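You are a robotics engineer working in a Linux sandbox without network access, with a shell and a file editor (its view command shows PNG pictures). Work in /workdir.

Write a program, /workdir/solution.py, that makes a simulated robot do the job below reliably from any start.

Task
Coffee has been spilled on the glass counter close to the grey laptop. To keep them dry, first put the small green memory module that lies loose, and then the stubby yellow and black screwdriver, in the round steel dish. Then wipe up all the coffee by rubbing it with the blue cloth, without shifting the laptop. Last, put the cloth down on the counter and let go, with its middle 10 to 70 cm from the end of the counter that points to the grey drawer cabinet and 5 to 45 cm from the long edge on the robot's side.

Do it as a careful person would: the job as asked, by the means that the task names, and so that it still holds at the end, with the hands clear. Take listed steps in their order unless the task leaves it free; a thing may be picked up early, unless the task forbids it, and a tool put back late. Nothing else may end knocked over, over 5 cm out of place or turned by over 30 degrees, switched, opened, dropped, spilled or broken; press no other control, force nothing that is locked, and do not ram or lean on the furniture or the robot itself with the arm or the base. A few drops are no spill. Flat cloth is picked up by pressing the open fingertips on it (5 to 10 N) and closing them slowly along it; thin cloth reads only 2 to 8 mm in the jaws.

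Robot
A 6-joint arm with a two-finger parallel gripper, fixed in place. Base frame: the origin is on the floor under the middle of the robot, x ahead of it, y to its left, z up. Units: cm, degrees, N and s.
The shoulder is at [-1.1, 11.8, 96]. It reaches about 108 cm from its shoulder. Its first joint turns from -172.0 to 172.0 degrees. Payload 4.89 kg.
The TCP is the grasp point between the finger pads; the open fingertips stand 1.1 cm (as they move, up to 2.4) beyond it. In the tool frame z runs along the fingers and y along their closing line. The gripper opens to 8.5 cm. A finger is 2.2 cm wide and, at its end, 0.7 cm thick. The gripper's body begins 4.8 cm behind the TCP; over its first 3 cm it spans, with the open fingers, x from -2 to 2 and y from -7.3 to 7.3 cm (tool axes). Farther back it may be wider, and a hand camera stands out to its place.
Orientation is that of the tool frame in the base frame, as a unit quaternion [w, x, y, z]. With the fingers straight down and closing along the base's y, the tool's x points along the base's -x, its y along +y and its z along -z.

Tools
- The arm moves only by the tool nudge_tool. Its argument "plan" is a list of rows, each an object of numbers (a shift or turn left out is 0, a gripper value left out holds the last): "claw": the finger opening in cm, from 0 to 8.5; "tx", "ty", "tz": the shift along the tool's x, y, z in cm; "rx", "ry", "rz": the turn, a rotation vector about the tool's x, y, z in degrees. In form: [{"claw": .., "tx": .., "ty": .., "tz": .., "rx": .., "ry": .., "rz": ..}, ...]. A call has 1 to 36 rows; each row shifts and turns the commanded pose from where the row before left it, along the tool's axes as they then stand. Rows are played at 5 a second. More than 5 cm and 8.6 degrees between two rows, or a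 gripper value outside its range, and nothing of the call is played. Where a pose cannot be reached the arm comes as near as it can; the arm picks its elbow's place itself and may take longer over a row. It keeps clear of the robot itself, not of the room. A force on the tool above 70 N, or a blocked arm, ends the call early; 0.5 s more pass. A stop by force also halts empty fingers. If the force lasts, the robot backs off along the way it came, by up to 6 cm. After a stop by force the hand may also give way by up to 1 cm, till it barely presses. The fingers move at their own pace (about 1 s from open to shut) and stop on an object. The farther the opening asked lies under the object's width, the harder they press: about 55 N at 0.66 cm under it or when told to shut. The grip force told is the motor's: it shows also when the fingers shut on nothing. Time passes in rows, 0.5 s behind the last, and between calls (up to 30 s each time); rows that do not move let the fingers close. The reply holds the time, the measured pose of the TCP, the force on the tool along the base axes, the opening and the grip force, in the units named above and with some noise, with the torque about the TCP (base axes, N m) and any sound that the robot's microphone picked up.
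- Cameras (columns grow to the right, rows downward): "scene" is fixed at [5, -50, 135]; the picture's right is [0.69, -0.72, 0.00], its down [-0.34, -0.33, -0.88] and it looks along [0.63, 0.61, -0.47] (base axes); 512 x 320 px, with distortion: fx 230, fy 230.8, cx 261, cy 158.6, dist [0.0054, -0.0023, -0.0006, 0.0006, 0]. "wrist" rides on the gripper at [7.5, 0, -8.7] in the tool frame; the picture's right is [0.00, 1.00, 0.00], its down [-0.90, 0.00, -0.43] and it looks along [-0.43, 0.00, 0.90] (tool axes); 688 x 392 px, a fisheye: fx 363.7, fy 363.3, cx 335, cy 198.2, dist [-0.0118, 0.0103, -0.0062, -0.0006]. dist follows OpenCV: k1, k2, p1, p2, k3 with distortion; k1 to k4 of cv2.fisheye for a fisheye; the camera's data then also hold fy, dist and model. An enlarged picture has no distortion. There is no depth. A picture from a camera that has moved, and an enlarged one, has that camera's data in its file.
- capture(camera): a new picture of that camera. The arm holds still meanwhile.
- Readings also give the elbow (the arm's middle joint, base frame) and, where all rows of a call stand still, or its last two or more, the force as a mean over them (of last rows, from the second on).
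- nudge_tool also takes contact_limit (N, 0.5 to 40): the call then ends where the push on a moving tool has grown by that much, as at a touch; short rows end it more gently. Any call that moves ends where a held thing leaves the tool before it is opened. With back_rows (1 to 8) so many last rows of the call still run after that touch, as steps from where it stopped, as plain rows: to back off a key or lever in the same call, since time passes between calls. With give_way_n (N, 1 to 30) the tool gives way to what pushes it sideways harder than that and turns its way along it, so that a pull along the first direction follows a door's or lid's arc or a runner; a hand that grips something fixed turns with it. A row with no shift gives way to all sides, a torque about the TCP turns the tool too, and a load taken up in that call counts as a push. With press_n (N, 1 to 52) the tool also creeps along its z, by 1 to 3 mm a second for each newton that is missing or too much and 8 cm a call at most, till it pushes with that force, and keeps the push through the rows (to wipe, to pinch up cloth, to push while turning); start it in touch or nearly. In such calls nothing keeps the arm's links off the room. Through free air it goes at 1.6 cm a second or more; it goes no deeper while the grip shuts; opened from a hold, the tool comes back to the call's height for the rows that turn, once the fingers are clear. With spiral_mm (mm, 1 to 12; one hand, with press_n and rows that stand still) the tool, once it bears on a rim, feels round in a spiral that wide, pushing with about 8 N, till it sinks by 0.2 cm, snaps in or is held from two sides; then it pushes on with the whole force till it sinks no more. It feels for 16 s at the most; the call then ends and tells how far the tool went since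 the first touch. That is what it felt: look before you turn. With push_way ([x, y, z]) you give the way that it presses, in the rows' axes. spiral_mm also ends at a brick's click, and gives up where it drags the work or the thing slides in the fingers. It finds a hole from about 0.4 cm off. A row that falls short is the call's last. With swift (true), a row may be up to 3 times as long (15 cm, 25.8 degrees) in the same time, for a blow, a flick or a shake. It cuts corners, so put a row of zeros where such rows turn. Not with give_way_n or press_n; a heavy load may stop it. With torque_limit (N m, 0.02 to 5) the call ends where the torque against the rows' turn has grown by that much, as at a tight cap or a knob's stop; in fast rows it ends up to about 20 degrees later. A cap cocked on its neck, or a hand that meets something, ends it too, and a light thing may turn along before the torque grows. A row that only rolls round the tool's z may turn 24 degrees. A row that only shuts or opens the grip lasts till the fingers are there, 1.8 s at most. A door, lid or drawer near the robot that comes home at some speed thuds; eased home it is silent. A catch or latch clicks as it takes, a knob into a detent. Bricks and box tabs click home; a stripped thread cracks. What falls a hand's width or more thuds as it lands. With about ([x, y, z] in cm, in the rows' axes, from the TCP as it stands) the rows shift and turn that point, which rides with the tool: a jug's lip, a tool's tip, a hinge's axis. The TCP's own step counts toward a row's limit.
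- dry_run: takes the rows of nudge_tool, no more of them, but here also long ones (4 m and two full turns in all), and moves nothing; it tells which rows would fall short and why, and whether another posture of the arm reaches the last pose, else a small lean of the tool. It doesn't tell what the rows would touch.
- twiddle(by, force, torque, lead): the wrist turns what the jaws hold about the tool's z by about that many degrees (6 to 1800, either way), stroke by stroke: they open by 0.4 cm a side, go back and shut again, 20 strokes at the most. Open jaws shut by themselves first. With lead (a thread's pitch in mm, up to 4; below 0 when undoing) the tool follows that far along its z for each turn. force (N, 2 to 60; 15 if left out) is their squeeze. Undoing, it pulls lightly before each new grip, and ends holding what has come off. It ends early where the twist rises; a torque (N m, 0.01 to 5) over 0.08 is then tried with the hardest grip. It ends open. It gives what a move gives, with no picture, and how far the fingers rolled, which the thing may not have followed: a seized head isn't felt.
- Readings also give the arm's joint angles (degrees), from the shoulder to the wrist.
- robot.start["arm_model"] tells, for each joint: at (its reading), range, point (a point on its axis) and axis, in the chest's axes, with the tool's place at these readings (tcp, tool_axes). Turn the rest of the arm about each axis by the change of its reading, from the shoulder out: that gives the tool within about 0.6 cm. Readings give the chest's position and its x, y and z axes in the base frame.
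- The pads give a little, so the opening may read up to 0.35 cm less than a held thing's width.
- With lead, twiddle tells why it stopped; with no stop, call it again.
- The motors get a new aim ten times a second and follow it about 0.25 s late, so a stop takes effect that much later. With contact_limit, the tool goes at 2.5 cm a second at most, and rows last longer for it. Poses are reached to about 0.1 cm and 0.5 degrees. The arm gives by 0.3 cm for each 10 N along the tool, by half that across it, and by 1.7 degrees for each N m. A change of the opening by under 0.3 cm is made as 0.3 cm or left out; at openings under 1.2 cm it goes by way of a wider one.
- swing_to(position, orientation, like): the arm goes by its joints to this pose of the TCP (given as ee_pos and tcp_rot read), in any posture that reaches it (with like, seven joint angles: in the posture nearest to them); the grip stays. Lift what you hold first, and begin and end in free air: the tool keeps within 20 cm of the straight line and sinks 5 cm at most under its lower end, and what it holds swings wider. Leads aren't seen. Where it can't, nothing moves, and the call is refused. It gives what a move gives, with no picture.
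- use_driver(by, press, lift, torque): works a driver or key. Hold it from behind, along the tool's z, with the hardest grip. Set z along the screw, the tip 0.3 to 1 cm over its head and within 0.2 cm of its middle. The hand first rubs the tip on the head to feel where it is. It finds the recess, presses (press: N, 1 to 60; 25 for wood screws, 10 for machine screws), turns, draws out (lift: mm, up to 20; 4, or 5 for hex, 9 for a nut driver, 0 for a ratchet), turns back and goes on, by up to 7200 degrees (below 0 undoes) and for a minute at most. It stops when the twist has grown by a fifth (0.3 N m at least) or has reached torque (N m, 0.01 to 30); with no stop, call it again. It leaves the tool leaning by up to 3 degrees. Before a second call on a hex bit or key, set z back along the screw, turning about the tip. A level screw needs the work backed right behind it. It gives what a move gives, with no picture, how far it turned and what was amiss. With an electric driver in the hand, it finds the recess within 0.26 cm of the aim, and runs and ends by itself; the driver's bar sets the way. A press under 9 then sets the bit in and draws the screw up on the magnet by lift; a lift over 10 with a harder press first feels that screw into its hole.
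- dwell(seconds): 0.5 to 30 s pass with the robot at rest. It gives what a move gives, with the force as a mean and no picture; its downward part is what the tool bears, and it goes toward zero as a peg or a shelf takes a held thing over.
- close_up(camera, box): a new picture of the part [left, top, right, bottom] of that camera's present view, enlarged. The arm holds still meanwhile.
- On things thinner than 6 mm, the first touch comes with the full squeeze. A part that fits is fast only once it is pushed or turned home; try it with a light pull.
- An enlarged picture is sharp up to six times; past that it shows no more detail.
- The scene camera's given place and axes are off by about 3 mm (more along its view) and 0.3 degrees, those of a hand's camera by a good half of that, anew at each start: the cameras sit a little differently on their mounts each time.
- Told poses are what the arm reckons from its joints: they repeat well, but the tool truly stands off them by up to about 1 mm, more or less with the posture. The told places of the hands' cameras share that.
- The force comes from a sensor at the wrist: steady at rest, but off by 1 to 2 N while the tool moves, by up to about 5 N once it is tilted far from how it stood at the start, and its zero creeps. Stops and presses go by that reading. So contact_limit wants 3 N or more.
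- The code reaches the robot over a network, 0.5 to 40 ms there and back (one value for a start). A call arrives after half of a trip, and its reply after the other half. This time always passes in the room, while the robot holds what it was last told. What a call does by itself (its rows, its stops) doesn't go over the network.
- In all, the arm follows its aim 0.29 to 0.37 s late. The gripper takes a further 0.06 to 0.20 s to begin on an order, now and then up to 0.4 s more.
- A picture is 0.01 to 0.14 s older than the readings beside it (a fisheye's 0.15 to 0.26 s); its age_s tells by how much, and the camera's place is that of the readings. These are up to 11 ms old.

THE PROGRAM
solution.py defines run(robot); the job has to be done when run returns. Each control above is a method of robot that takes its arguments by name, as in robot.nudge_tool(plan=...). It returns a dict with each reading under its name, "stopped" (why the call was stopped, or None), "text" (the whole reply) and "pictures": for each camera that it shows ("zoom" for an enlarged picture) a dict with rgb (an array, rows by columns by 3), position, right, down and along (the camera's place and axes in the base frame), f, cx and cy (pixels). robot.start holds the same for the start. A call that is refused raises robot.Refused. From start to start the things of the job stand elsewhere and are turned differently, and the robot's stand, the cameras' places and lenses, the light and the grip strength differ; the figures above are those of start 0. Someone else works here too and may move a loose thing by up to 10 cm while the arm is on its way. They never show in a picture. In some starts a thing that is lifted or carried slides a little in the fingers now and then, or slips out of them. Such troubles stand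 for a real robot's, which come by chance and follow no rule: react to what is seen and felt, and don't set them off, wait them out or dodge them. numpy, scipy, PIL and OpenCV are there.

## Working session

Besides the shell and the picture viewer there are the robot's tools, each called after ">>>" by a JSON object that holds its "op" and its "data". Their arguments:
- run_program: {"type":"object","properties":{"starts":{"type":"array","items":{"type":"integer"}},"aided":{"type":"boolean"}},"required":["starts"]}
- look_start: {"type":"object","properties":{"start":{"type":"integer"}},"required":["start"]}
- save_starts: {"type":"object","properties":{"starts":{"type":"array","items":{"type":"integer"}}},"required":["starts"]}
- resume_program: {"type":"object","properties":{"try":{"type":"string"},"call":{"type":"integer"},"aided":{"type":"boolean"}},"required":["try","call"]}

Start 0 reads:
time: 0.0
ee_pos: [35.59, 33.3, 109.41]
tcp_rot: [0.0, 0.0, 1.0, 0.0]
ft_force: [0.0, 0.0, 0.0]
torque: [0.0, 0.0, 0.0]
gripper_width: 8.53
grasp_force: 0.0
joint angles: [30.9, -8.7, 0.0, 105.1, 96.4, 90.0, 30.9]
elbow: [0.1, -2.69, 138.0]
chest position: [-0.0, -0.02, 95.99]
chest axes: [[1.0, 0.0, 0.0], [0.0, 1.0, 0.0], [0.0, 0.0, 1.0]]
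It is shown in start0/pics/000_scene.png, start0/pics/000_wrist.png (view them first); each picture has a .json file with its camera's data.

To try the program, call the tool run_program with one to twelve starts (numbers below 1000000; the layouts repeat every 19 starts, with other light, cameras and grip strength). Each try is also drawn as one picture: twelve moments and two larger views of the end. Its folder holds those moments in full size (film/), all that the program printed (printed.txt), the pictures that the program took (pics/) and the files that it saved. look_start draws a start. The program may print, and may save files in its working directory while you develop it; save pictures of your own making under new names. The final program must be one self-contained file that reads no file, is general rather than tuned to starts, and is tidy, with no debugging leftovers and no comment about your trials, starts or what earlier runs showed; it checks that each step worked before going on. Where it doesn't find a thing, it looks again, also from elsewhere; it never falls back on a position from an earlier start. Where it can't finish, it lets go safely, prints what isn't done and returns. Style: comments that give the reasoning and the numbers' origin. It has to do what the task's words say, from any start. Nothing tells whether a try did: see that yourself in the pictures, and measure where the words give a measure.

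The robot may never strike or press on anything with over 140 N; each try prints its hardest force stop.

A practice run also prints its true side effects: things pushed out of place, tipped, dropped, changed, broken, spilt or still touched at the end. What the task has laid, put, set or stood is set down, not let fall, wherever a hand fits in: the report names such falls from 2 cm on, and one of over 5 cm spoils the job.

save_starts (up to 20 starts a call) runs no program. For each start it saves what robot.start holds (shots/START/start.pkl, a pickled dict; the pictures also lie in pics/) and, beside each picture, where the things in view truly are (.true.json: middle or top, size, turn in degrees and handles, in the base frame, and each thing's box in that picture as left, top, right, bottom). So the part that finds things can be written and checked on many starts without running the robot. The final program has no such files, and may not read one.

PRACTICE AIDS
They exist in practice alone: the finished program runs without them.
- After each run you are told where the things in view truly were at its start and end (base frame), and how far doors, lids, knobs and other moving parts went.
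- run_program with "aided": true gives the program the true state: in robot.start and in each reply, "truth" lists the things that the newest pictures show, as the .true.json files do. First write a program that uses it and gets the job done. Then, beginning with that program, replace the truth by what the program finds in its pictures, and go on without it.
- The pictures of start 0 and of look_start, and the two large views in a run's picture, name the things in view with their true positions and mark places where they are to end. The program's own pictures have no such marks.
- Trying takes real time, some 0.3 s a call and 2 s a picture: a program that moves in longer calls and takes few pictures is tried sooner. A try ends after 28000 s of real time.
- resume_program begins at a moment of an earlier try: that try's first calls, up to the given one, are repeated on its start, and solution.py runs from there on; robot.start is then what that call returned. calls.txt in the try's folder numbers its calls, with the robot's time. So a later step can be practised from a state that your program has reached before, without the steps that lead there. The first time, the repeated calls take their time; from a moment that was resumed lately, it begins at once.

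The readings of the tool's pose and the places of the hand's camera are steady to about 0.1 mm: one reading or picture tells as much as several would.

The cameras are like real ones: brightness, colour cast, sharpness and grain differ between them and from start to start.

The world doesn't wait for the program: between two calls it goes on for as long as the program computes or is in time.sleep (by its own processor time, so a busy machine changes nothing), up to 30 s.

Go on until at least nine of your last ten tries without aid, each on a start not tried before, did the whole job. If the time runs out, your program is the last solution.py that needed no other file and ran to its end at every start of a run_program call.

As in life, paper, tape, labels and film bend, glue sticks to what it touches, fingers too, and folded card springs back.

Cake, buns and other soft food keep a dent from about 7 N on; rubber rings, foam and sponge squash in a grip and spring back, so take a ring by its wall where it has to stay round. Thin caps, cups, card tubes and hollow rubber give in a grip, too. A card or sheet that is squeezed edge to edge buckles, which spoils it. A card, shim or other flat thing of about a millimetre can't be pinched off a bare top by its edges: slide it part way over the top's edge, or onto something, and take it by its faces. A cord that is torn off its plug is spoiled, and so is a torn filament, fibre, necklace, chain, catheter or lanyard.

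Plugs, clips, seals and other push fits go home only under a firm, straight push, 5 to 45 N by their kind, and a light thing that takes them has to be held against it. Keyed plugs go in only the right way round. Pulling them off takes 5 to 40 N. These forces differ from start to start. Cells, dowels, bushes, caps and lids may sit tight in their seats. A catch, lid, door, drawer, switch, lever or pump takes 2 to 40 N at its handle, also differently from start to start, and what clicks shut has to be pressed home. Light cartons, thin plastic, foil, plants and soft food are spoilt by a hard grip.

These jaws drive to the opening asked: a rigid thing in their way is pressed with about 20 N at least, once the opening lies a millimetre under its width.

```bash
cd /workdir; ls -laR . | head -50; cat start0/pics/*.json; nproc; python3 -V; python3 -c "import cv2, scipy, numpy; print(cv2.__version__, scipy.__version__, numpy.__version__)"
```

```text
.:
total 16
drwxr-xr-x  4 agent agent 4096 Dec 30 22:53 .
drwxr-xr-x 22 root  root  4096 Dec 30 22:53 ..
drwxr-xr-x  2 agent agent 4096 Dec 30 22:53 pics
drwxr-xr-x  3 agent agent 4096 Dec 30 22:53 start0

./pics:
total 8
drwxr-xr-x 2 agent agent 4096 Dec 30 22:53 .
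drwxr-xr-x 4 agent agent 4096 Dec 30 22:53 ..

./start0:
total 12
drwxr-xr-x 3 agent agent 4096 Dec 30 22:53 .
drwxr-xr-x 4 agent agent 4096 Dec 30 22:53 ..
drwxr-xr-x 2 agent agent 4096 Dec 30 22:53 pics

./start0/pics:
total 560
drwxr-xr-x 2 agent agent   4096 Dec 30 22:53 .
drwxr-xr-x 3 agent agent   4096 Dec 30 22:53 ..
-rw-r--r-- 1 agent agent    271 Jan  1  1970 000_scene.json
-rw-r--r-- 1 agent agent 242977 Jan  1  1970 000_scene.png
-rw-r--r-- 1 agent agent    273 Jan  1  1970 000_wrist.json
-rw-r--r-- 1 agent agent 309911 Jan  1  1970 000_wrist.png
{"position": [5.0, -50.0, 135.0], "right": [0.6947, -0.7193, 0.0], "down": [-0.3388, -0.3272, -0.8821], "along": [0.6345, 0.6128, -0.471], "f": 230.0, "cx": 261.0, "cy": 158.6, "fy": 230.8, "dist": [0.0054, -0.0023, -0.0006, 0.0006, 0], "model": "radial", "age_s": 0.098}{"position": [27.98, 33.32, 118.13], "right": [-0.0016, 1.0, -0.0017], "down": [0.9032, 0.0022, 0.4291], "along": [0.4292, -0.0008, -0.9032], "f": 363.7, "cx": 335.0, "cy": 198.2, "fy": 363.3, "dist": [-0.0118, 0.0103, -0.0062, -0.0006], "model": "fisheye", "age_s": 0.181}2
Python 3.13.15
4.12.0 1.16.1 2.3.5
```

View /workdir/start0/pics/000_scene.png

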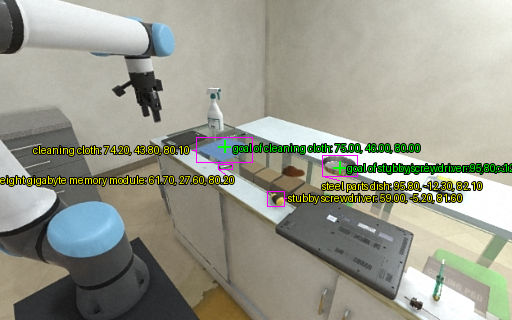

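View /workdir/start0/pics/000_wrist.png

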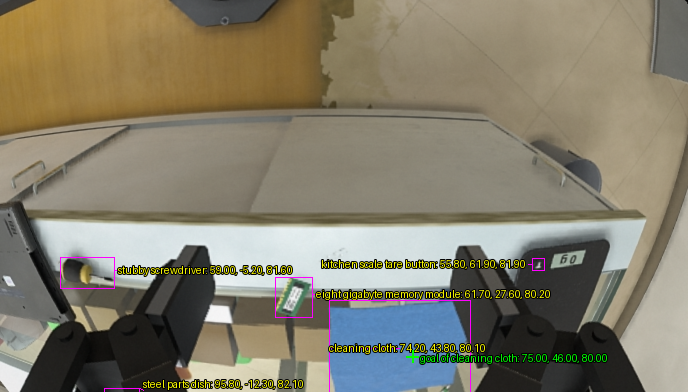

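>>> {"op": "save_starts", "data": {"starts": [0,1,2,3,4,5,6,7,8,9,10,11,12,13,14,15,16,17,18]}}

```text
shots/0: start.pkl, pics/000_scene.true.json, pics/000_wrist.true.json
shots/1: start.pkl, pics/000_scene.true.json, pics/000_wrist.true.json
shots/2: start.pkl, pics/000_scene.true.json, pics/000_wrist.true.json
shots/3: start.pkl, pics/000_scene.true.json, pics/000_wrist.true.json
shots/4: start.pkl, pics/000_scene.true.json, pics/000_wrist.true.json
shots/5: start.pkl, pics/000_scene.true.json, pics/000_wrist.true.json
shots/6: start.pkl, pics/000_scene.true.json, pics/000_wrist.true.json
shots/7: start.pkl, pics/000_scene.true.json, pics/000_wrist.true.json
shots/8: start.pkl, pics/000_scene.true.json, pics/000_wrist.true.json
shots/9: start.pkl, pics/000_scene.true.json, pics/000_wrist.true.json
shots/10: start.pkl, pics/000_scene.true.json, pics/000_wrist.true.json
shots/11: start.pkl, pics/000_scene.true.json, pics/000_wrist.true.json
shots/12: start.pkl, pics/000_scene.true.json, pics/000_wrist.true.json
shots/13: start.pkl, pics/000_scene.true.json, pics/000_wrist.true.json
shots/14: start.pkl, pics/000_scene.true.json, pics/000_wrist.true.json
shots/15: start.pkl, pics/000_scene.true.json, pics/000_wrist.true.json
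shots/16: start.pkl, pics/000_scene.true.json, pics/000_wrist.true.json
shots/17: start.pkl, pics/000_scene.true.json, pics/000_wrist.true.json
shots/18: start.pkl, pics/000_scene.true.json, pics/000_wrist.true.json
```

>>> {"op": "look_start", "data": {"start": 1}}

```text
time: 0.0
ee_pos: [44.53, 22.55, 113.67]
tcp_rot: [0.001, -0.002, 1.0, 0.0]
ft_force: [0.0, 0.0, 0.0]
torque: [0.0, 0.0, 0.0]
gripper_width: 8.51
grasp_force: 0.1
joint angles: [12.9, -9.1, 0.0, 99.2, 90.3, 90.0, 12.7]
elbow: [-0.69, -0.81, 138.01]
chest position: [-0.01, -0.0, 95.99]
chest axes: [[1.0, 0.0, 0.0], [0.0, 1.0, 0.0], [0.0, 0.0, 1.0]]
pictures: runs/002_start1/pics/000_scene.png, runs/002_start1/pics/000_wrist.png
```

```bash
cd /workdir; ls shots/0 shots/0/pics; cat shots/0/pics/000_scene.true.json; echo; cat shots/0/pics/000_wrist.true.json; echo; python3 -c "
import pickle
d=pickle.load(open('shots/0/start.pkl','rb'))
for k,v in d.items():
    if k=='pictures':
        for c,p in v.items(): print(c,{kk:(vv if kk!='rgb' else vv.shape) for kk,vv in p.items()})
    else: print(k,repr(v))
"
```

```text
shots/0:
pics
start.pkl

shots/0/pics:
000_scene.json
000_scene.png
000_scene.true.json
000_wrist.json
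000_wrist.png
000_wrist.true.json
{"time_s": 0.0, "things": [{"name": "eight gigabyte memory module", "centre": [61.7, 27.6, 80.2], "size": [6.8, 3.0, 0.4], "yaw": -23.0, "tilt": 0, "foot_top_z": [80.0, 80.4], "box": [218, 164, 232, 169]}, {"name": "steel parts dish", "centre": [95.8, -12.3, 82.1], "size": [15.0, 14.6, 4.2], "yaw": -141.0, "tilt": 0, "foot_top_z": [80.0, 84.2], "box": [322, 155, 357, 176]}, {"name": "stubby screwdriver", "centre": [59.0, -5.2, 81.6], "size": [9.5, 3.6, 3.3], "yaw": 77.0, "tilt": 0, "foot_top_z": [80.0, 83.3], "handles": [[58.4, -7.7, 81.6]], "box": [267, 191, 284, 206]}, {"name": "cleaning cloth", "centre": [74.2, 43.8, 80.1], "corners": [[85.4, 33.6, 80.1], [84.4, 55.3, 80.2], [62.4, 54.5, 80.1], [63.4, 32.7, 80.2]], "top_z": 80.2, "own_corners": [[62.4, 54.5, 80.1], [63.4, 32.7, 80.2], [85.4, 33.6, 80.1], [84.4, 55.3, 80.2]], "lies_open": 1.0, "box": [196, 137, 252, 162]}, {"name": "left counter top", "top": [75.0, 46.0, 80.0], "size": [68.0, 44.0], "yaw": -90.0}, {"name": "kitchen scale tare button", "centre": [55.8, 61.9, 81.9], "handles": [[55.8, 61.9, 82.1]], "moves": "slides", "axis": [0.0, 0.0, -1.0], "now": -0.0, "shut_open": [0.0, 0.2]}]}
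{"time_s": 0.0, "things": [{"name": "eight gigabyte memory module", "centre": [61.7, 27.6, 80.2], "size": [6.8, 3.0, 0.4], "yaw": -23.0, "tilt": 0, "foot_top_z": [80.0, 80.4], "box": [275, 277, 312, 317]}, {"name": "steel parts dish", "centre": [95.8, -12.3, 82.1], "size": [15.0, 14.6, 4.2], "yaw": -141.0, "tilt": 0, "foot_top_z": [80.0, 84.2], "box": [104, 388, 139, 428]}, {"name": "stubby screwdriver", "centre": [59.0, -5.2, 81.6], "size": [9.5, 3.6, 3.3], "yaw": 77.0, "tilt": 0, "foot_top_z": [80.0, 83.3], "handles": [[58.4, -7.7, 81.6]], "box": [60, 257, 114, 288]}, {"name": "cleaning cloth", "centre": [74.2, 43.8, 80.1], "corners": [[85.4, 33.6, 80.1], [84.4, 55.3, 80.2], [62.4, 54.5, 80.1], [63.4, 32.7, 80.2]], "top_z": 80.2, "own_corners": [[62.4, 54.5, 80.1], [63.4, 32.7, 80.2], [85.4, 33.6, 80.1], [84.4, 55.3, 80.2]], "lies_open": 1.0, "box": [329, 300, 470, 394]}, {"name": "left counter top", "top": [75.0, 46.0, 80.0], "size": [68.0, 44.0], "yaw": -90.0}, {"name": "kitchen scale tare button", "centre": [55.8, 61.9, 81.9], "handles": [[55.8, 61.9, 82.1]], "moves": "slides", "axis": [0.0, 0.0, -1.0], "now": -0.0, "shut_open": [0.0, 0.2], "box": [532, 258, 544, 270]}]}
stopped None
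text 'time: 0.0\nee_pos: [35.59, 33.3, 109.41]\ntcp_rot: [0.0, 0.0, 1.0, 0.0]\nft_force: [0.0, 0.0, 0.0]\ntorque: [0.0, 0.0, 0.0]\ngripper_width: 8.53\ngrasp_force: 0.0\njoint angles: [30.9, -8.7, 0.0, 105.1, 96.4, 90.0, 30.9]\nelbow: [0.1, -2.69, 138.0]\nchest position: [-0.0, -0.02, 95.99]\nchest axes: [[1.0, 0.0, 0.0], [0.0, 1.0, 0.0], [0.0, 0.0, 1.0]]'
time 0.0
ee_pos [35.59, 33.3, 109.41]
tcp_rot [0.0, 0.0, 1.0, 0.0]
ft_force [0.0, 0.0, 0.0]
torque [0.0, 0.0, 0.0]
gripper_width 8.53
grasp_force 0.0
joint angles [30.9, -8.7, 0.0, 105.1, 96.4, 90.0, 30.9]
elbow [0.1, -2.69, 138.0]
chest position [-0.0, -0.02, 95.99]
chest axes [[1.0, 0.0, 0.0], [0.0, 1.0, 0.0], [0.0, 0.0, 1.0]]
scene {'position': array([  5., -50., 135.]), 'right': array([ 0.6947, -0.7193,  0.    ]), 'down': array([-0.3388, -0.3272, -0.8821]), 'along': array([ 0.6345,  0.6128, -0.471 ]), 'f': 230.0, 'cx': 261.0, 'cy': 158.6, 'fy': 230.8, 'dist': array([ 0.0054, -0.0023, -0.0006,  0.0006,  0.    ]), 'model': 'radial', 'age_s': 0.098, 'rgb': (320, 512, 3)}
wrist {'position': array([ 27.98,  33.32, 118.13]), 'right': array([-0.0016,  1.    , -0.0017]), 'down': array([0.9032, 0.0022, 0.4291]), 'along': array([ 4.292e-01, -8.000e-04, -9.032e-01]), 'f': 363.7, 'cx': 335.0, 'cy': 198.2, 'fy': 363.3, 'dist': array([-0.0118,  0.0103, -0.0062, -0.0006]), 'model': 'fisheye', 'age_s': 0.181, 'rgb': (392, 688, 3)}
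arm_model {'at': [30.88, -8.72, 0.0, 105.12, 96.38, 90.0, 30.86], 'range': [[-170.0, 170.0], [-95.0, 112.0], [0.0, 0.0], [2.0, 164.0], [-66.0, 273.0], [-170.0, 170.0], [-175.0, 175.0]], 'point': [[6.0, 0.0, 0.0], [-1.08, 11.84, 0.0], [-1.08, 11.84, 0.0], [0.11, -2.71, 42.01], [33.54, 17.29, 37.64], [27.03, 28.19, 37.64], [35.61, 33.32, 27.63]], 'axis': [[0.0, 0.0, 1.0], [-0.5132, 0.8582, 0.0], [0.0, 0.0, 0.0], [-0.5132, 0.8582, 0.0], [0.5132, -0.8582, 0.0], [-0.8582, -0.5132, 0.0004], [-0.0003, -0.0002, -1.0]], 'slides': [False, False, False, False, False, False, False], 'tcp': [35.6, 33.31, 13.43], 'tool_axes': [[-1.0, -0.0004, 0.0003], [-0.0004, 1.0, -0.0002], [-0.0003, -0.0002, -1.0]]}
```

```bash
cd /workdir; mkdir -p tmp; python3 -c "
import cv2, numpy as np
for name,rng in (('a',range(0,9)),('b',range(9,19))):
    ims=[cv2.imread(f'shots/{i}/pics/000_scene.png') for i in rng]
    print([im.shape for im in ims])
    ims=[cv2.resize(im,(640,400)) for im in ims]
    for i,im in zip(rng,ims): cv2.putText(im,str(i),(5,30),0,1,(0,0,255),2)
    while len(ims)%3: ims.append(np.zeros_like(ims[0]))
    cv2.imwrite(f'tmp/scene_{name}.png',np.vstack([np.hstack(ims[i:i+3]) for i in range(0,len(ims),3)]))
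"
```

```text
[(320, 512, 3), (320, 512, 3), (320, 512, 3), (320, 512, 3), (320, 512, 3), (320, 512, 3), (320, 512, 3), (320, 512, 3), (320, 512, 3)]
[(320, 512, 3), (320, 512, 3), (320, 512, 3), (320, 512, 3), (320, 512, 3), (320, 512, 3), (320, 512, 3), (320, 512, 3), (320, 512, 3), (320, 512, 3)]
```

View /workdir/tmp/scene_a.png

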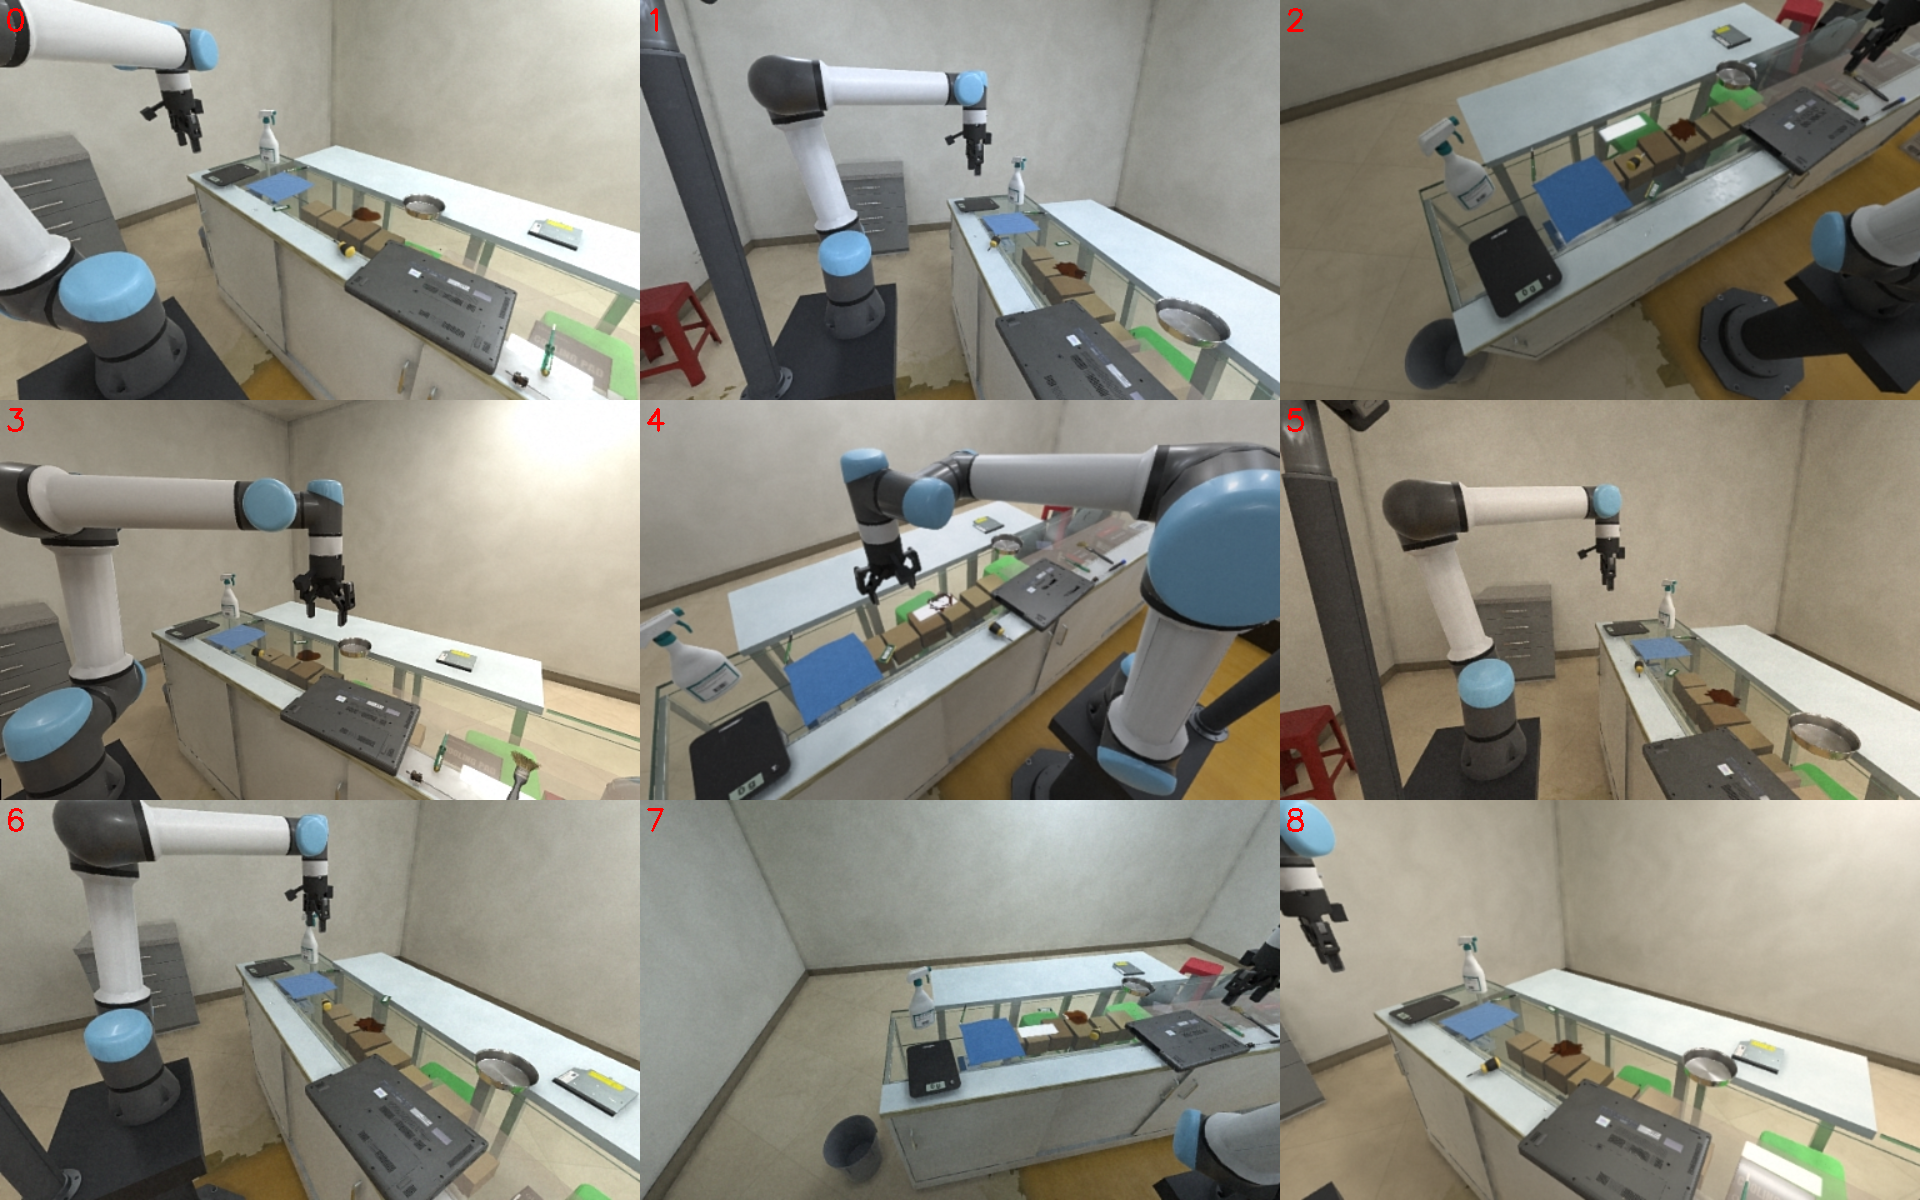

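View /workdir/tmp/scene_b.png

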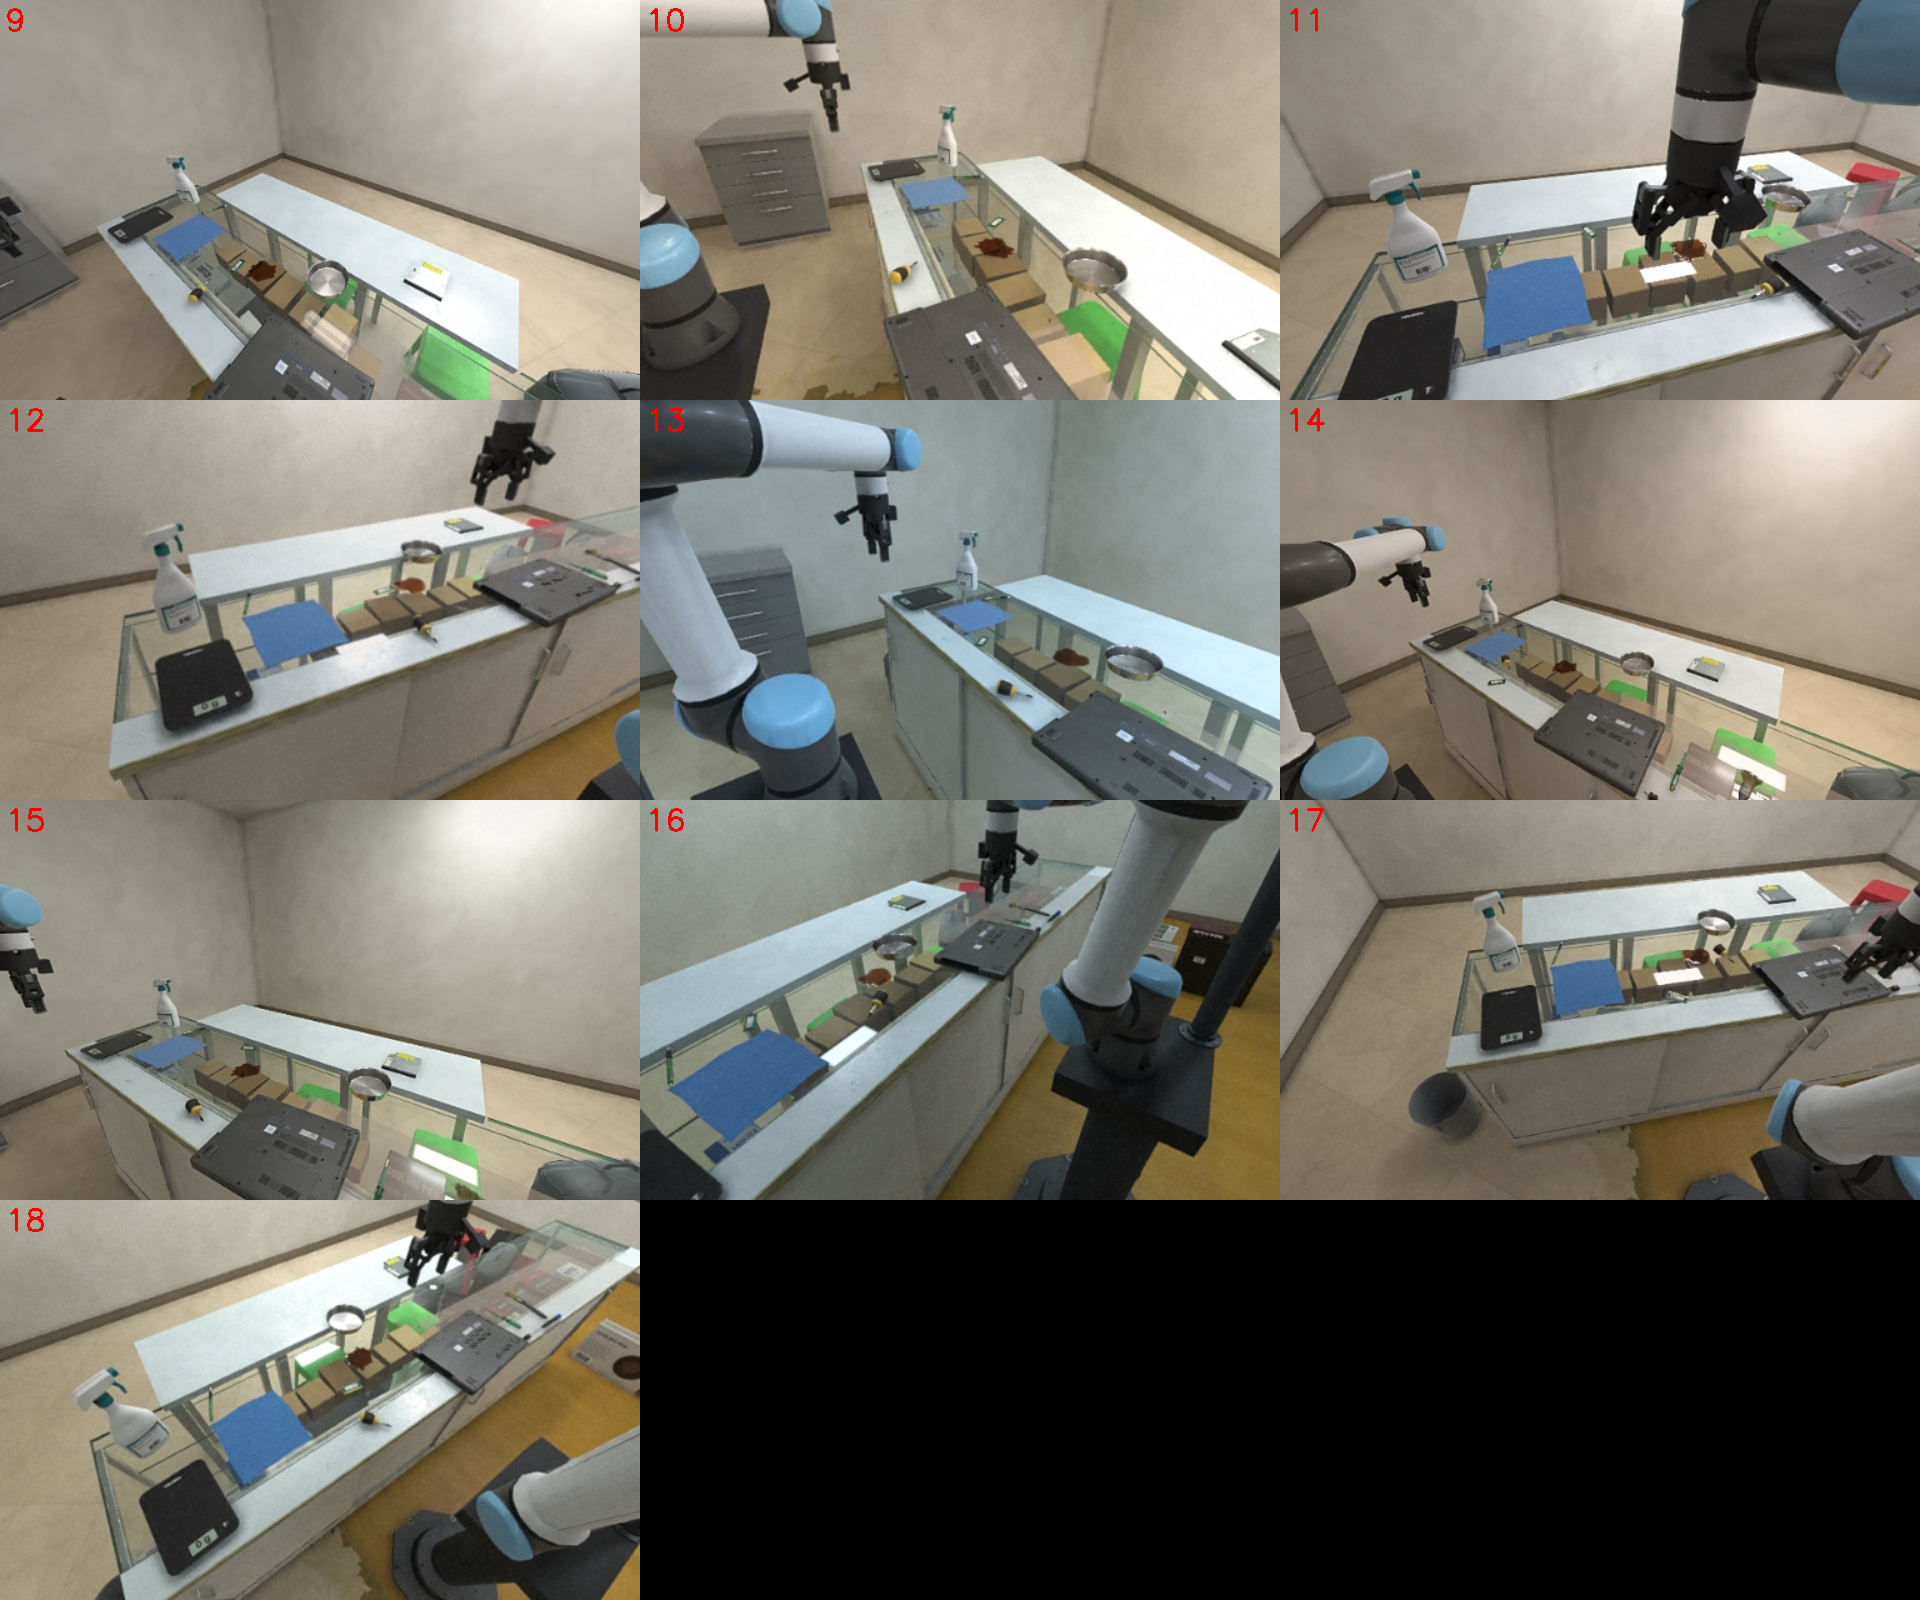

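```bash
cd /workdir; python3 -c "
import pickle, json
for i in range(19):
    d=pickle.load(open(f'shots/{i}/start.pkl','rb'))
    print(i,d['ee_pos'],d['tcp_rot'],d['chest position'], d['pictures']['scene']['position'], d['pictures']['scene']['along'])
    th={}
    for c in ('scene','wrist'):
        for t in json.load(open(f'shots/{i}/pics/000_{c}.true.json'))['things']: th[t['name']]=t
    for n,t in sorted(th.items()):
        print('    ',n[:22].ljust(22),t.get('centre',t.get('top')),t.get('size'),t.get('yaw'),t.get('tilt',''), t.get('handles',''), t.get('corners',''))
" | cut -c1-170
```

```text
0 [35.59, 33.3, 109.41] [0.0, 0.0, 1.0, 0.0] [-0.0, -0.02, 95.99] [  5. -50. 135.] [ 0.6345  0.6128 -0.471 ]
     cleaning cloth         [74.2, 43.8, 80.1] None None   [[85.4, 33.6, 80.1], [84.4, 55.3, 80.2], [62.4, 54.5, 80.1], [63.4, 32.7, 80.2]]
     eight gigabyte memory  [61.7, 27.6, 80.2] [6.8, 3.0, 0.4] -23.0 0  
     kitchen scale tare but [55.8, 61.9, 81.9] None None  [[55.8, 61.9, 82.1]] 
     left counter top       [75.0, 46.0, 80.0] [68.0, 44.0] -90.0   
     steel parts dish       [95.8, -12.3, 82.1] [15.0, 14.6, 4.2] -141.0 0  
     stubby screwdriver     [59.0, -5.2, 81.6] [9.5, 3.6, 3.3] 77.0 0 [[58.4, -7.7, 81.6]] 
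1 [44.53, 22.55, 113.67] [0.001, -0.002, 1.0, 0.0] [-0.01, -0.0, 95.99] [ 22. -65. 135.] [ 0.2058  0.9208 -0.3312]
     cleaning cloth         [69.2, 48.8, 80.1] None None   [[80.4, 38.6, 80.1], [79.4, 60.3, 80.2], [57.4, 59.5, 80.1], [58.4, 37.7, 80.2]]
     eight gigabyte memory  [82.9, 24.2, 80.2] [6.8, 3.0, 0.4] 6.0 0  
     left counter top       [70.0, 51.0, 80.0] [68.0, 44.0] -90.0   
     steel parts dish       [88.7, -23.6, 82.1] [15.0, 14.6, 4.2] -157.0 0  
     stubby screwdriver     [54.0, 27.9, 81.6] [9.5, 3.6, 3.3] -132.0 0 [[55.7, 29.8, 81.6]] 
2 [47.41, -22.96, 108.08] [0.0, 0.0, 1.0, -0.001] [-0.0, 0.0, 96.01] [ 22.  65. 151.] [ 0.4535 -0.2583 -0.853 ]
     base cover             [50.3, -27.3, 82.7] [34.2, 24.3, 0.7] -85.0 0  
     cleaning cloth         [64.2, 48.8, 80.1] None None   [[75.4, 38.6, 80.1], [74.4, 60.3, 80.2], [52.4, 59.4, 80.1], [53.4, 37.7, 80.2]]
     eight gigabyte memory  [54.8, 29.8, 80.2] [6.8, 3.0, 0.4] 124.0 0  
     laptop                 [50.4, -27.3, 81.6] [34.4, 24.6, 1.4] -85.0 0  
     laptop lid             [50.3, -27.3, 80.5] None None  [[38.2, -28.4, 80.5]] 
     left counter top       [65.0, 51.0, 80.0] [68.0, 44.0] -90.0   
     service cover          [42.7, -26.3, 82.7] [28.1, 9.3, 0.7] -85.0 0  
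     steel parts dish       [80.9, -25.0, 82.1] [15.0, 14.6, 4.2] 176.0 0  
     stubby screwdriver     [66.2, 27.8, 81.6] [9.5, 3.6, 3.3] -70.0 0 [[65.3, 30.2, 81.6]] 
     tester screwdriver     [53.7, -51.9, 80.9] [14.6, 1.4, 1.4] -177.0 0  
3 [51.89, -29.53, 113.15] [0.0, 0.0, 1.0, 0.0] [-0.0, 0.01, 96.0] [  5. -65. 135.] [ 0.7651  0.5799 -0.2799]
     base cover             [60.3, -32.3, 82.7] [34.2, 24.3, 0.7] -85.0 0  
     cleaning cloth         [74.2, 43.8, 80.1] None None   [[85.4, 33.6, 80.1], [84.4, 55.3, 80.2], [62.4, 54.4, 80.1], [63.4, 32.7, 80.2]]
     eight gigabyte memory  [87.7, 12.9, 80.2] [6.8, 3.0, 0.4] -46.0 0  
     laptop                 [60.4, -32.3, 81.6] [34.4, 24.6, 1.4] -85.0 0  
     laptop lid             [60.3, -32.3, 80.5] None None  [[48.2, -33.4, 80.5]] 
     left counter top       [75.0, 46.0, 80.0] [68.0, 44.0] -90.0   
     service cover          [52.7, -31.3, 82.7] [28.1, 9.3, 0.7] -85.0 0  
     steel parts dish       [94.0, -12.9, 82.1] [15.0, 14.6, 4.2] 116.0 0  
     stubby screwdriver     [68.2, 17.5, 81.6] [9.5, 3.6, 3.3] -69.0 0 [[67.3, 19.9, 81.6]] 
     tester screwdriver     [63.7, -56.9, 80.9] [14.6, 1.4, 1.4] -177.0 0  
4 [53.87, 33.94, 108.04] [0.001, 0.0, 1.0, 0.0] [0.01, 0.01, 96.0] [  5.  50. 151.] [ 0.5849 -0.4491 -0.6754]
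     cleaning cloth         [64.2, 53.8, 80.1] None None   [[75.4, 43.6, 80.1], [74.4, 65.3, 80.2], [52.4, 64.4, 80.1], [53.4, 42.7, 80.2]]
     eight gigabyte memory  [60.5, 38.2, 80.2] [6.8, 3.0, 0.4] -53.0 0  
     eject pin              [44.8, 43.2, 80.0] [4.7, 0.9, 0.1] -55.0 0  
     left counter top       [65.0, 56.0, 80.0] [68.0, 44.0] -90.0   
     steel parts dish       [81.2, -32.1, 82.1] [15.0, 14.6, 4.2] -107.0 0  
     stubby screwdriver     [44.5, 5.0, 81.6] [9.5, 3.6, 3.3] -169.0 0 [[47.1, 5.5, 81.6]] 
5 [39.57, 26.75, 116.17] [0.0, 0.001, 1.0, 0.0] [0.0, -0.0, 96.01] [ 22. -65. 135.] [ 0.181   0.9547 -0.2363]
     cleaning cloth         [69.2, 53.8, 80.1] None None   [[80.4, 43.6, 80.1], [79.4, 65.3, 80.2], [57.4, 64.4, 80.1], [58.4, 42.7, 80.2]]
     eight gigabyte memory  [65.3, 30.1, 80.2] [6.8, 3.0, 0.4] 43.0 0  
     left counter top       [70.0, 56.0, 80.0] [68.0, 44.0] -90.0   
     steel parts dish       [87.3, -12.1, 82.1] [15.0, 14.6, 4.2] -37.0 0  
     stubby screwdriver     [52.9, 32.5, 81.6] [9.5, 3.6, 3.3] -104.0 0 [[53.5, 35.0, 81.6]] 
6 [61.68, 16.96, 113.45] [0.0, 0.0, 1.0, 0.0] [0.0, -0.0, 96.0] [ 22. -65. 135.] [ 0.4068  0.7823 -0.4717]
     cleaning cloth         [69.2, 43.8, 80.1] None None   [[80.4, 33.6, 80.1], [79.4, 55.3, 80.2], [57.4, 54.4, 80.1], [58.4, 32.7, 80.2]]
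     eight gigabyte memory  [92.4, 14.5, 80.2] [6.8, 3.0, 0.4] 36.0 0  
     eject pin              [49.8, 33.2, 80.0] [4.7, 0.9, 0.1] -55.0 0  
     left counter top       [70.0, 46.0, 80.0] [68.0, 44.0] -90.0   
     steel parts dish       [91.7, -36.3, 82.1] [15.0, 14.6, 4.2] -63.0 0  
     stubby screwdriver     [67.4, 21.8, 81.6] [9.5, 3.6, 3.3] 77.0 0 [[66.8, 19.3, 81.6]] 
7 [41.49, -16.2, 112.76] [0.0, 0.0, 1.0, 0.0] [-0.0, -0.0, 95.99] [  5.  65. 151.] [ 0.7866 -0.1459 -0.5999]
     base cover             [55.3, -32.3, 82.7] [34.2, 24.3, 0.7] -85.0 0  
     cleaning cloth         [69.2, 43.8, 80.1] None None   [[80.4, 33.6, 80.1], [79.4, 55.3, 80.2], [57.4, 54.4, 80.1], [58.4, 32.7, 80.2]]
     eight gigabyte memory  [82.1, 14.0, 80.2] [6.8, 3.0, 0.4] -97.0 0  
     laptop                 [55.4, -32.3, 81.6] [34.4, 24.6, 1.4] -85.0 0  
     laptop lid             [55.3, -32.3, 80.5] None None  [[43.2, -33.4, 80.5]] 
     left counter top       [70.0, 46.0, 80.0] [68.0, 44.0] -90.0   
     service cover          [47.7, -31.3, 82.7] [28.1, 9.3, 0.7] -85.0 0  
     steel parts dish       [88.6, -38.5, 82.1] [15.0, 14.6, 4.2] -43.0 0  
     stubby screwdriver     [64.4, -0.2, 81.6] [9.5, 3.6, 3.3] -51.0 0 [[62.7, 1.8, 81.6]] 
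8 [32.11, 33.83, 115.89] [-0.001, 0.0, 1.0, 0.0] [0.01, 0.01, 96.01] [ 22. -50. 135.] [ 0.7241  0.5414 -0.4272]
     cleaning cloth         [69.2, 48.8, 80.1] None None   [[80.4, 38.6, 80.1], [79.4, 60.3, 80.2], [57.4, 59.5, 80.1], [58.4, 37.7, 80.2]]
     eight gigabyte memory  [91.8, 32.0, 80.2] [6.8, 3.0, 0.4] 77.0 0  
     left counter top       [70.0, 51.0, 80.0] [68.0, 44.0] -90.0   
     steel parts dish       [90.4, -35.1, 82.1] [15.0, 14.6, 4.2] 82.0 0  
     stubby screwdriver     [51.9, 18.1, 81.6] [9.5, 3.6, 3.3] 164.0 0 [[54.4, 17.4, 81.6]] 
9 [25.53, 40.1, 107.67] [0.0, 0.0, 1.0, 0.0] [0.01, 0.02, 96.01] [ 40. -50. 151.] [ 0.6683  0.4852 -0.5639]
     cleaning cloth         [64.2, 43.8, 80.1] None None   [[75.4, 33.6, 80.1], [74.4, 55.3, 80.2], [52.4, 54.4, 80.1], [53.4, 32.7, 80.2]]
     eight gigabyte memory  [66.0, 11.5, 80.2] [6.8, 3.0, 0.4] -169.0 0  
     left counter top       [65.0, 46.0, 80.0] [68.0, 44.0] -90.0   
     steel parts dish       [80.5, -21.7, 82.1] [15.0, 14.6, 4.2] -79.0 0  
     stubby screwdriver     [52.3, 12.2, 81.6] [9.5, 3.6, 3.3] 24.0 0 [[49.9, 11.1, 81.6]] 
10 [38.28, 29.72, 113.21] [-0.001, -0.002, 1.0, -0.001] [0.01, -0.0, 96.0] [ 40. -65. 135.] [ 0.3095  0.841  -0.4438]
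     cleaning cloth         [69.2, 48.8, 80.1] None None   [[80.4, 38.6, 80.1], [79.4, 60.3, 80.2], [57.4, 59.5, 80.1], [58.4, 37.7, 80.2]]
     eight gigabyte memory  [81.6, 19.2, 80.2] [6.8, 3.0, 0.4] 35.0 0  
     left counter top       [70.0, 51.0, 80.0] [68.0, 44.0] -90.0   
     steel parts dish       [91.9, -13.7, 82.1] [15.0, 14.6, 4.2] 18.0 0  
     stubby screwdriver     [49.5, 4.2, 81.6] [9.5, 3.6, 3.3] 41.0 0 [[47.5, 2.5, 81.6]] 
11 [49.81, 32.27, 109.73] [0.001, 0.0, 1.0, 0.001] [0.01, -0.01, 95.99] [ 22.  50. 135.] [ 0.8353 -0.2101 -0.5081]
     cleaning cloth         [74.2, 53.8, 80.1] None None   [[85.4, 43.6, 80.1], [84.4, 65.3, 80.2], [62.4, 64.4, 80.1], [63.4, 42.7, 80.2]]
     eight gigabyte memory  [94.4, 37.3, 80.2] [6.8, 3.0, 0.4] -158.0 0  
     left counter top       [75.0, 56.0, 80.0] [68.0, 44.0] -90.0   
     steel parts dish       [93.5, -29.6, 82.1] [15.0, 14.6, 4.2] -103.0 0  
     stubby screwdriver     [61.5, 2.3, 81.6] [9.5, 3.6, 3.3] 103.0 0 [[62.1, -0.2, 81.6]] 
12 [59.4, -0.52, 112.88] [0.0, 0.0, 1.0, 0.0] [0.0, -0.0, 96.01] [  5.  65. 135.] [ 0.7708 -0.3457 -0.5351]
     base cover             [60.3, -32.3, 82.7] [34.2, 24.3, 0.7] -85.0 0  
     cleaning cloth         [74.2, 43.8, 80.1] None None   [[85.4, 33.6, 80.1], [84.4, 55.3, 80.2], [62.4, 54.5, 80.1], [63.4, 32.7, 80.2]]
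     eight gigabyte memory  [80.7, 11.8, 80.2] [6.8, 3.0, 0.4] -86.0 0  
     left counter top       [75.0, 46.0, 80.0] [68.0, 44.0] -90.0   
     service cover          [52.7, -31.3, 82.7] [28.1, 9.3, 0.7] -85.0 0  
     steel parts dish       [95.0, -12.6, 82.1] [15.0, 14.6, 4.2] -131.0 0  
     stubby screwdriver     [58.1, 13.4, 81.6] [9.5, 3.6, 3.3] 177.0 0 [[60.7, 13.2, 81.6]] 
13 [33.84, 35.3, 112.72] [0.0, 0.0, 1.0, 0.0] [0.0, 0.01, 95.99] [  5. -50. 135.] [ 0.5112  0.7751 -0.3714]
     cleaning cloth         [74.2, 48.8, 80.1] None None   [[85.4, 38.6, 80.1], [84.4, 60.3, 80.2], [62.4, 59.5, 80.1], [63.4, 37.7, 80.2]]
     eight gigabyte memory  [63.9, 29.7, 80.2] [6.8, 3.0, 0.4] -147.0 0  
     left counter top       [75.0, 51.0, 80.0] [68.0, 44.0] -90.0   
     steel parts dish       [89.1, -7.1, 82.1] [15.0, 14.6, 4.2] 95.0 0  
     stubby screwdriver     [54.5, 2.8, 81.6] [9.5, 3.6, 3.3] -53.0 0 [[52.9, 4.9, 81.6]] 
14 [40.39, 44.41, 114.52] [-0.002, 0.004, 1.0, -0.001] [-0.0, 0.01, 96.01] [  5. -65. 151.] [ 0.7641  0.534  -0.362 ]
     cleaning cloth         [69.2, 48.8, 80.1] None None   [[80.4, 38.6, 80.1], [79.4, 60.3, 80.2], [57.4, 59.4, 80.1], [58.4, 37.7, 80.2]]
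     eight gigabyte memory  [51.8, 22.5, 80.2] [6.8, 3.0, 0.4] -43.0 0  
     kitchen scale tare but [50.8, 66.9, 81.9] None None  [[50.8, 66.9, 82.1]] 
     left counter top       [70.0, 51.0, 80.0] [68.0, 44.0] -90.0   
     steel parts dish       [91.7, -20.1, 82.1] [15.0, 14.6, 4.2] 75.0 0  
     stubby screwdriver     [61.6, 29.0, 81.6] [9.5, 3.6, 3.3] -111.0 0 [[62.5, 31.4, 81.6]] 
15 [35.06, 33.52, 113.5] [0.0, 0.0, 1.0, 0.0] [-0.0, -0.01, 96.0] [ 22. -65. 135.] [ 0.8252  0.4695 -0.3141]
     cleaning cloth         [69.2, 43.8, 80.1] None None   [[80.4, 33.6, 80.1], [79.4, 55.3, 80.2], [57.4, 54.5, 80.1], [58.4, 32.7, 80.2]]
     eight gigabyte memory  [87.4, 14.1, 80.2] [6.8, 3.0, 0.4] -65.0 0  
     left counter top       [70.0, 46.0, 80.0] [68.0, 44.0] -90.0   
     steel parts dish       [87.7, -43.5, 82.1] [15.0, 14.6, 4.2] 161.0 0  
     stubby screwdriver     [52.2, -2.5, 81.6] [9.5, 3.6, 3.3] -102.0 0 [[52.7, 0.0, 81.6]] 
16 [45.93, -12.87, 105.29] [0.0, 0.0, 1.0, 0.0] [0.01, 0.01, 96.02] [  5.  65. 135.] [ 0.4467 -0.6814 -0.5798]
     base cover             [55.3, -27.3, 82.7] [34.2, 24.3, 0.7] -85.0 0  
     cleaning cloth         [69.2, 48.8, 80.1] None None   [[80.4, 38.6, 80.1], [79.4, 60.3, 80.2], [57.4, 59.5, 80.1], [58.4, 37.7, 80.2]]
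     eight gigabyte memory  [86.1, 39.6, 80.2] [6.8, 3.0, 0.4] 147.0 0  
     laptop                 [55.4, -27.3, 81.6] [34.4, 24.6, 1.4] -85.0 0  
     laptop lid             [55.3, -27.3, 80.5] None None  [[43.2, -28.4, 80.5]] 
     left counter top       [70.0, 51.0, 80.0] [68.0, 44.0] -90.0   
     service cover          [47.7, -26.3, 82.7] [28.1, 9.3, 0.7] -85.0 0  
     steel parts dish       [80.4, -7.3, 82.1] [15.0, 14.6, 4.2] -180.0 0  
     stubby screwdriver     [63.8, 17.9, 81.6] [9.5, 3.6, 3.3] 110.0 0 [[64.7, 15.5, 81.6]] 
17 [40.32, -15.49, 105.35] [0.0, 0.0, 1.0, 0.0] [-0.01, 0.02, 96.0] [  5.  50. 151.] [ 0.6499 -0.1234 -0.7499]
     base cover             [60.3, -32.3, 82.7] [34.2, 24.3, 0.7] -85.0 0  
     cleaning cloth         [74.2, 43.8, 80.1] None None   [[85.4, 33.6, 80.1], [84.4, 55.3, 80.2], [62.4, 54.4, 80.1], [63.4, 32.7, 80.2]]
     eight gigabyte memory  [62.5, 15.7, 80.2] [6.8, 3.0, 0.4] 53.0 0  
     laptop                 [60.4, -32.3, 81.6] [34.4, 24.6, 1.4] -85.0 0  
     laptop lid             [60.3, -32.3, 80.5] None None  [[48.2, -33.4, 80.5]] 
     left counter top       [75.0, 46.0, 80.0] [68.0, 44.0] -90.0   
     service cover          [52.7, -31.3, 82.7] [28.1, 9.3, 0.7] -85.0 0  
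     steel parts dish       [95.5, -11.5, 82.1] [15.0, 14.6, 4.2] 168.0 0  
     stubby screwdriver     [78.3, -7.8, 81.6] [9.5, 3.6, 3.3] -160.0 0 [[80.7, -6.9, 81.6]] 
18 [56.68, -2.09, 116.14] [0.0, 0.0, 1.0, 0.0] [-0.0, 0.0, 96.02] [ 22.  50. 151.] [ 0.4734 -0.3287 -0.8172]
     cleaning cloth         [64.2, 43.8, 80.1] None None   [[75.4, 33.6, 80.1], [74.4, 55.3, 80.2], [52.4, 54.5, 80.1], [53.4, 32.7, 80.2]]
     eight gigabyte memory  [61.6, 12.3, 80.2] [6.8, 3.0, 0.4] -99.0 0  
     left counter top       [65.0, 46.0, 80.0] [68.0, 44.0] -90.0   
     steel parts dish       [86.8, -4.4, 82.1] [15.0, 14.6, 4.2] 179.0 0  
     stubby screwdriver     [47.1, 14.6, 81.6] [9.5, 3.6, 3.3] -143.0 0 [[49.2, 16.2, 81.6]] 
```

```bash
cd /workdir; cat > solution.py <<'EOF'
import numpy as np, pickle, time
from scipy.spatial.transform import Rotation as Rot

def rot_of(r):
    w,x,y,z=r['tcp_rot']; return Rot.from_quat([x,y,z,w])
DOWN=Rot.from_quat([0,1,0,0])
def pose(yaw=0,pitch=0):
    # pitch>0: fingers lean towards tool -x (outward at yaw 0)
    return Rot.from_euler('z',yaw,degrees=True)*DOWN*Rot.from_euler('y',-pitch,degrees=True)
class A:
    def __init__(s,robot): s.r=robot; s.last=robot.start
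    def go(s,p,R,claw=None,step=4.5,**kw):
        p0=np.array(s.last['ee_pos']); R0=rot_of(s.last); p=np.array(p,float)
        rv=(R0.inv()*R).as_rotvec(degrees=True)
        n=int(max(1,np.ceil(np.linalg.norm(p-p0)/step),np.ceil(np.linalg.norm(rv)/8)))
        rows=[]
        for i in range(n):
            Ri=R0*Rot.from_rotvec(rv*i/n,degrees=True)
            t=Ri.inv().apply((p-p0)/n)
            row=dict(zip(('tx','ty','tz','rx','ry','rz'),map(float,[*t,*(rv/n)])))
            if claw is not None: row['claw']=claw
            rows.append(row)
        t0=time.time()
        s.last=s.r.nudge_tool(plan=rows,**kw)
        print('go',p,n,'->',s.last['ee_pos'],s.last['stopped'],list(s.last.get('pictures',{})),round(time.time()-t0,2))
        return s.last
def run(robot):
    a=A(robot); out=[]
    print(robot.start.keys())
    def cap(name):
        t0=time.time()
        r=robot.capture(camera='wrist'); out.append((name,r)); print('cap',round(time.time()-t0,2))
    r=a.go([55,30,120],pose(0,-10),8.5); print(r.keys()); print(r['text']); cap('a')
    print(robot.dry_run(plan=[dict(tx=-50)]))
    r=a.go([55,0,120],pose(0,-10),8.5); cap('b')
    r=a.go([55,-25,120],pose(0,-10),0); cap('c')
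    r=a.go([70,5,115],pose(0,-20),8.5); cap('d')
    r=robot.close_up(camera='wrist',box=[200,50,450,250]); out.append(('z',r)); print(r['text']); print({k:(v if k!='rgb' else v.shape) for k,v in r['pictures']['zoom'].items()})
    r=a.go([60,55,125],pose(0,-10),8.5); cap('e')
    r=robot.close_up(camera='scene',box=[200,130,360,230]); out.append(('zs',r)); print({k:(v if k!='rgb' else v.shape) for k,v in r['pictures']['zoom'].items()})
    pickle.dump(out,open('out.pkl','wb'))
EOF
```

```text
(no output)
```

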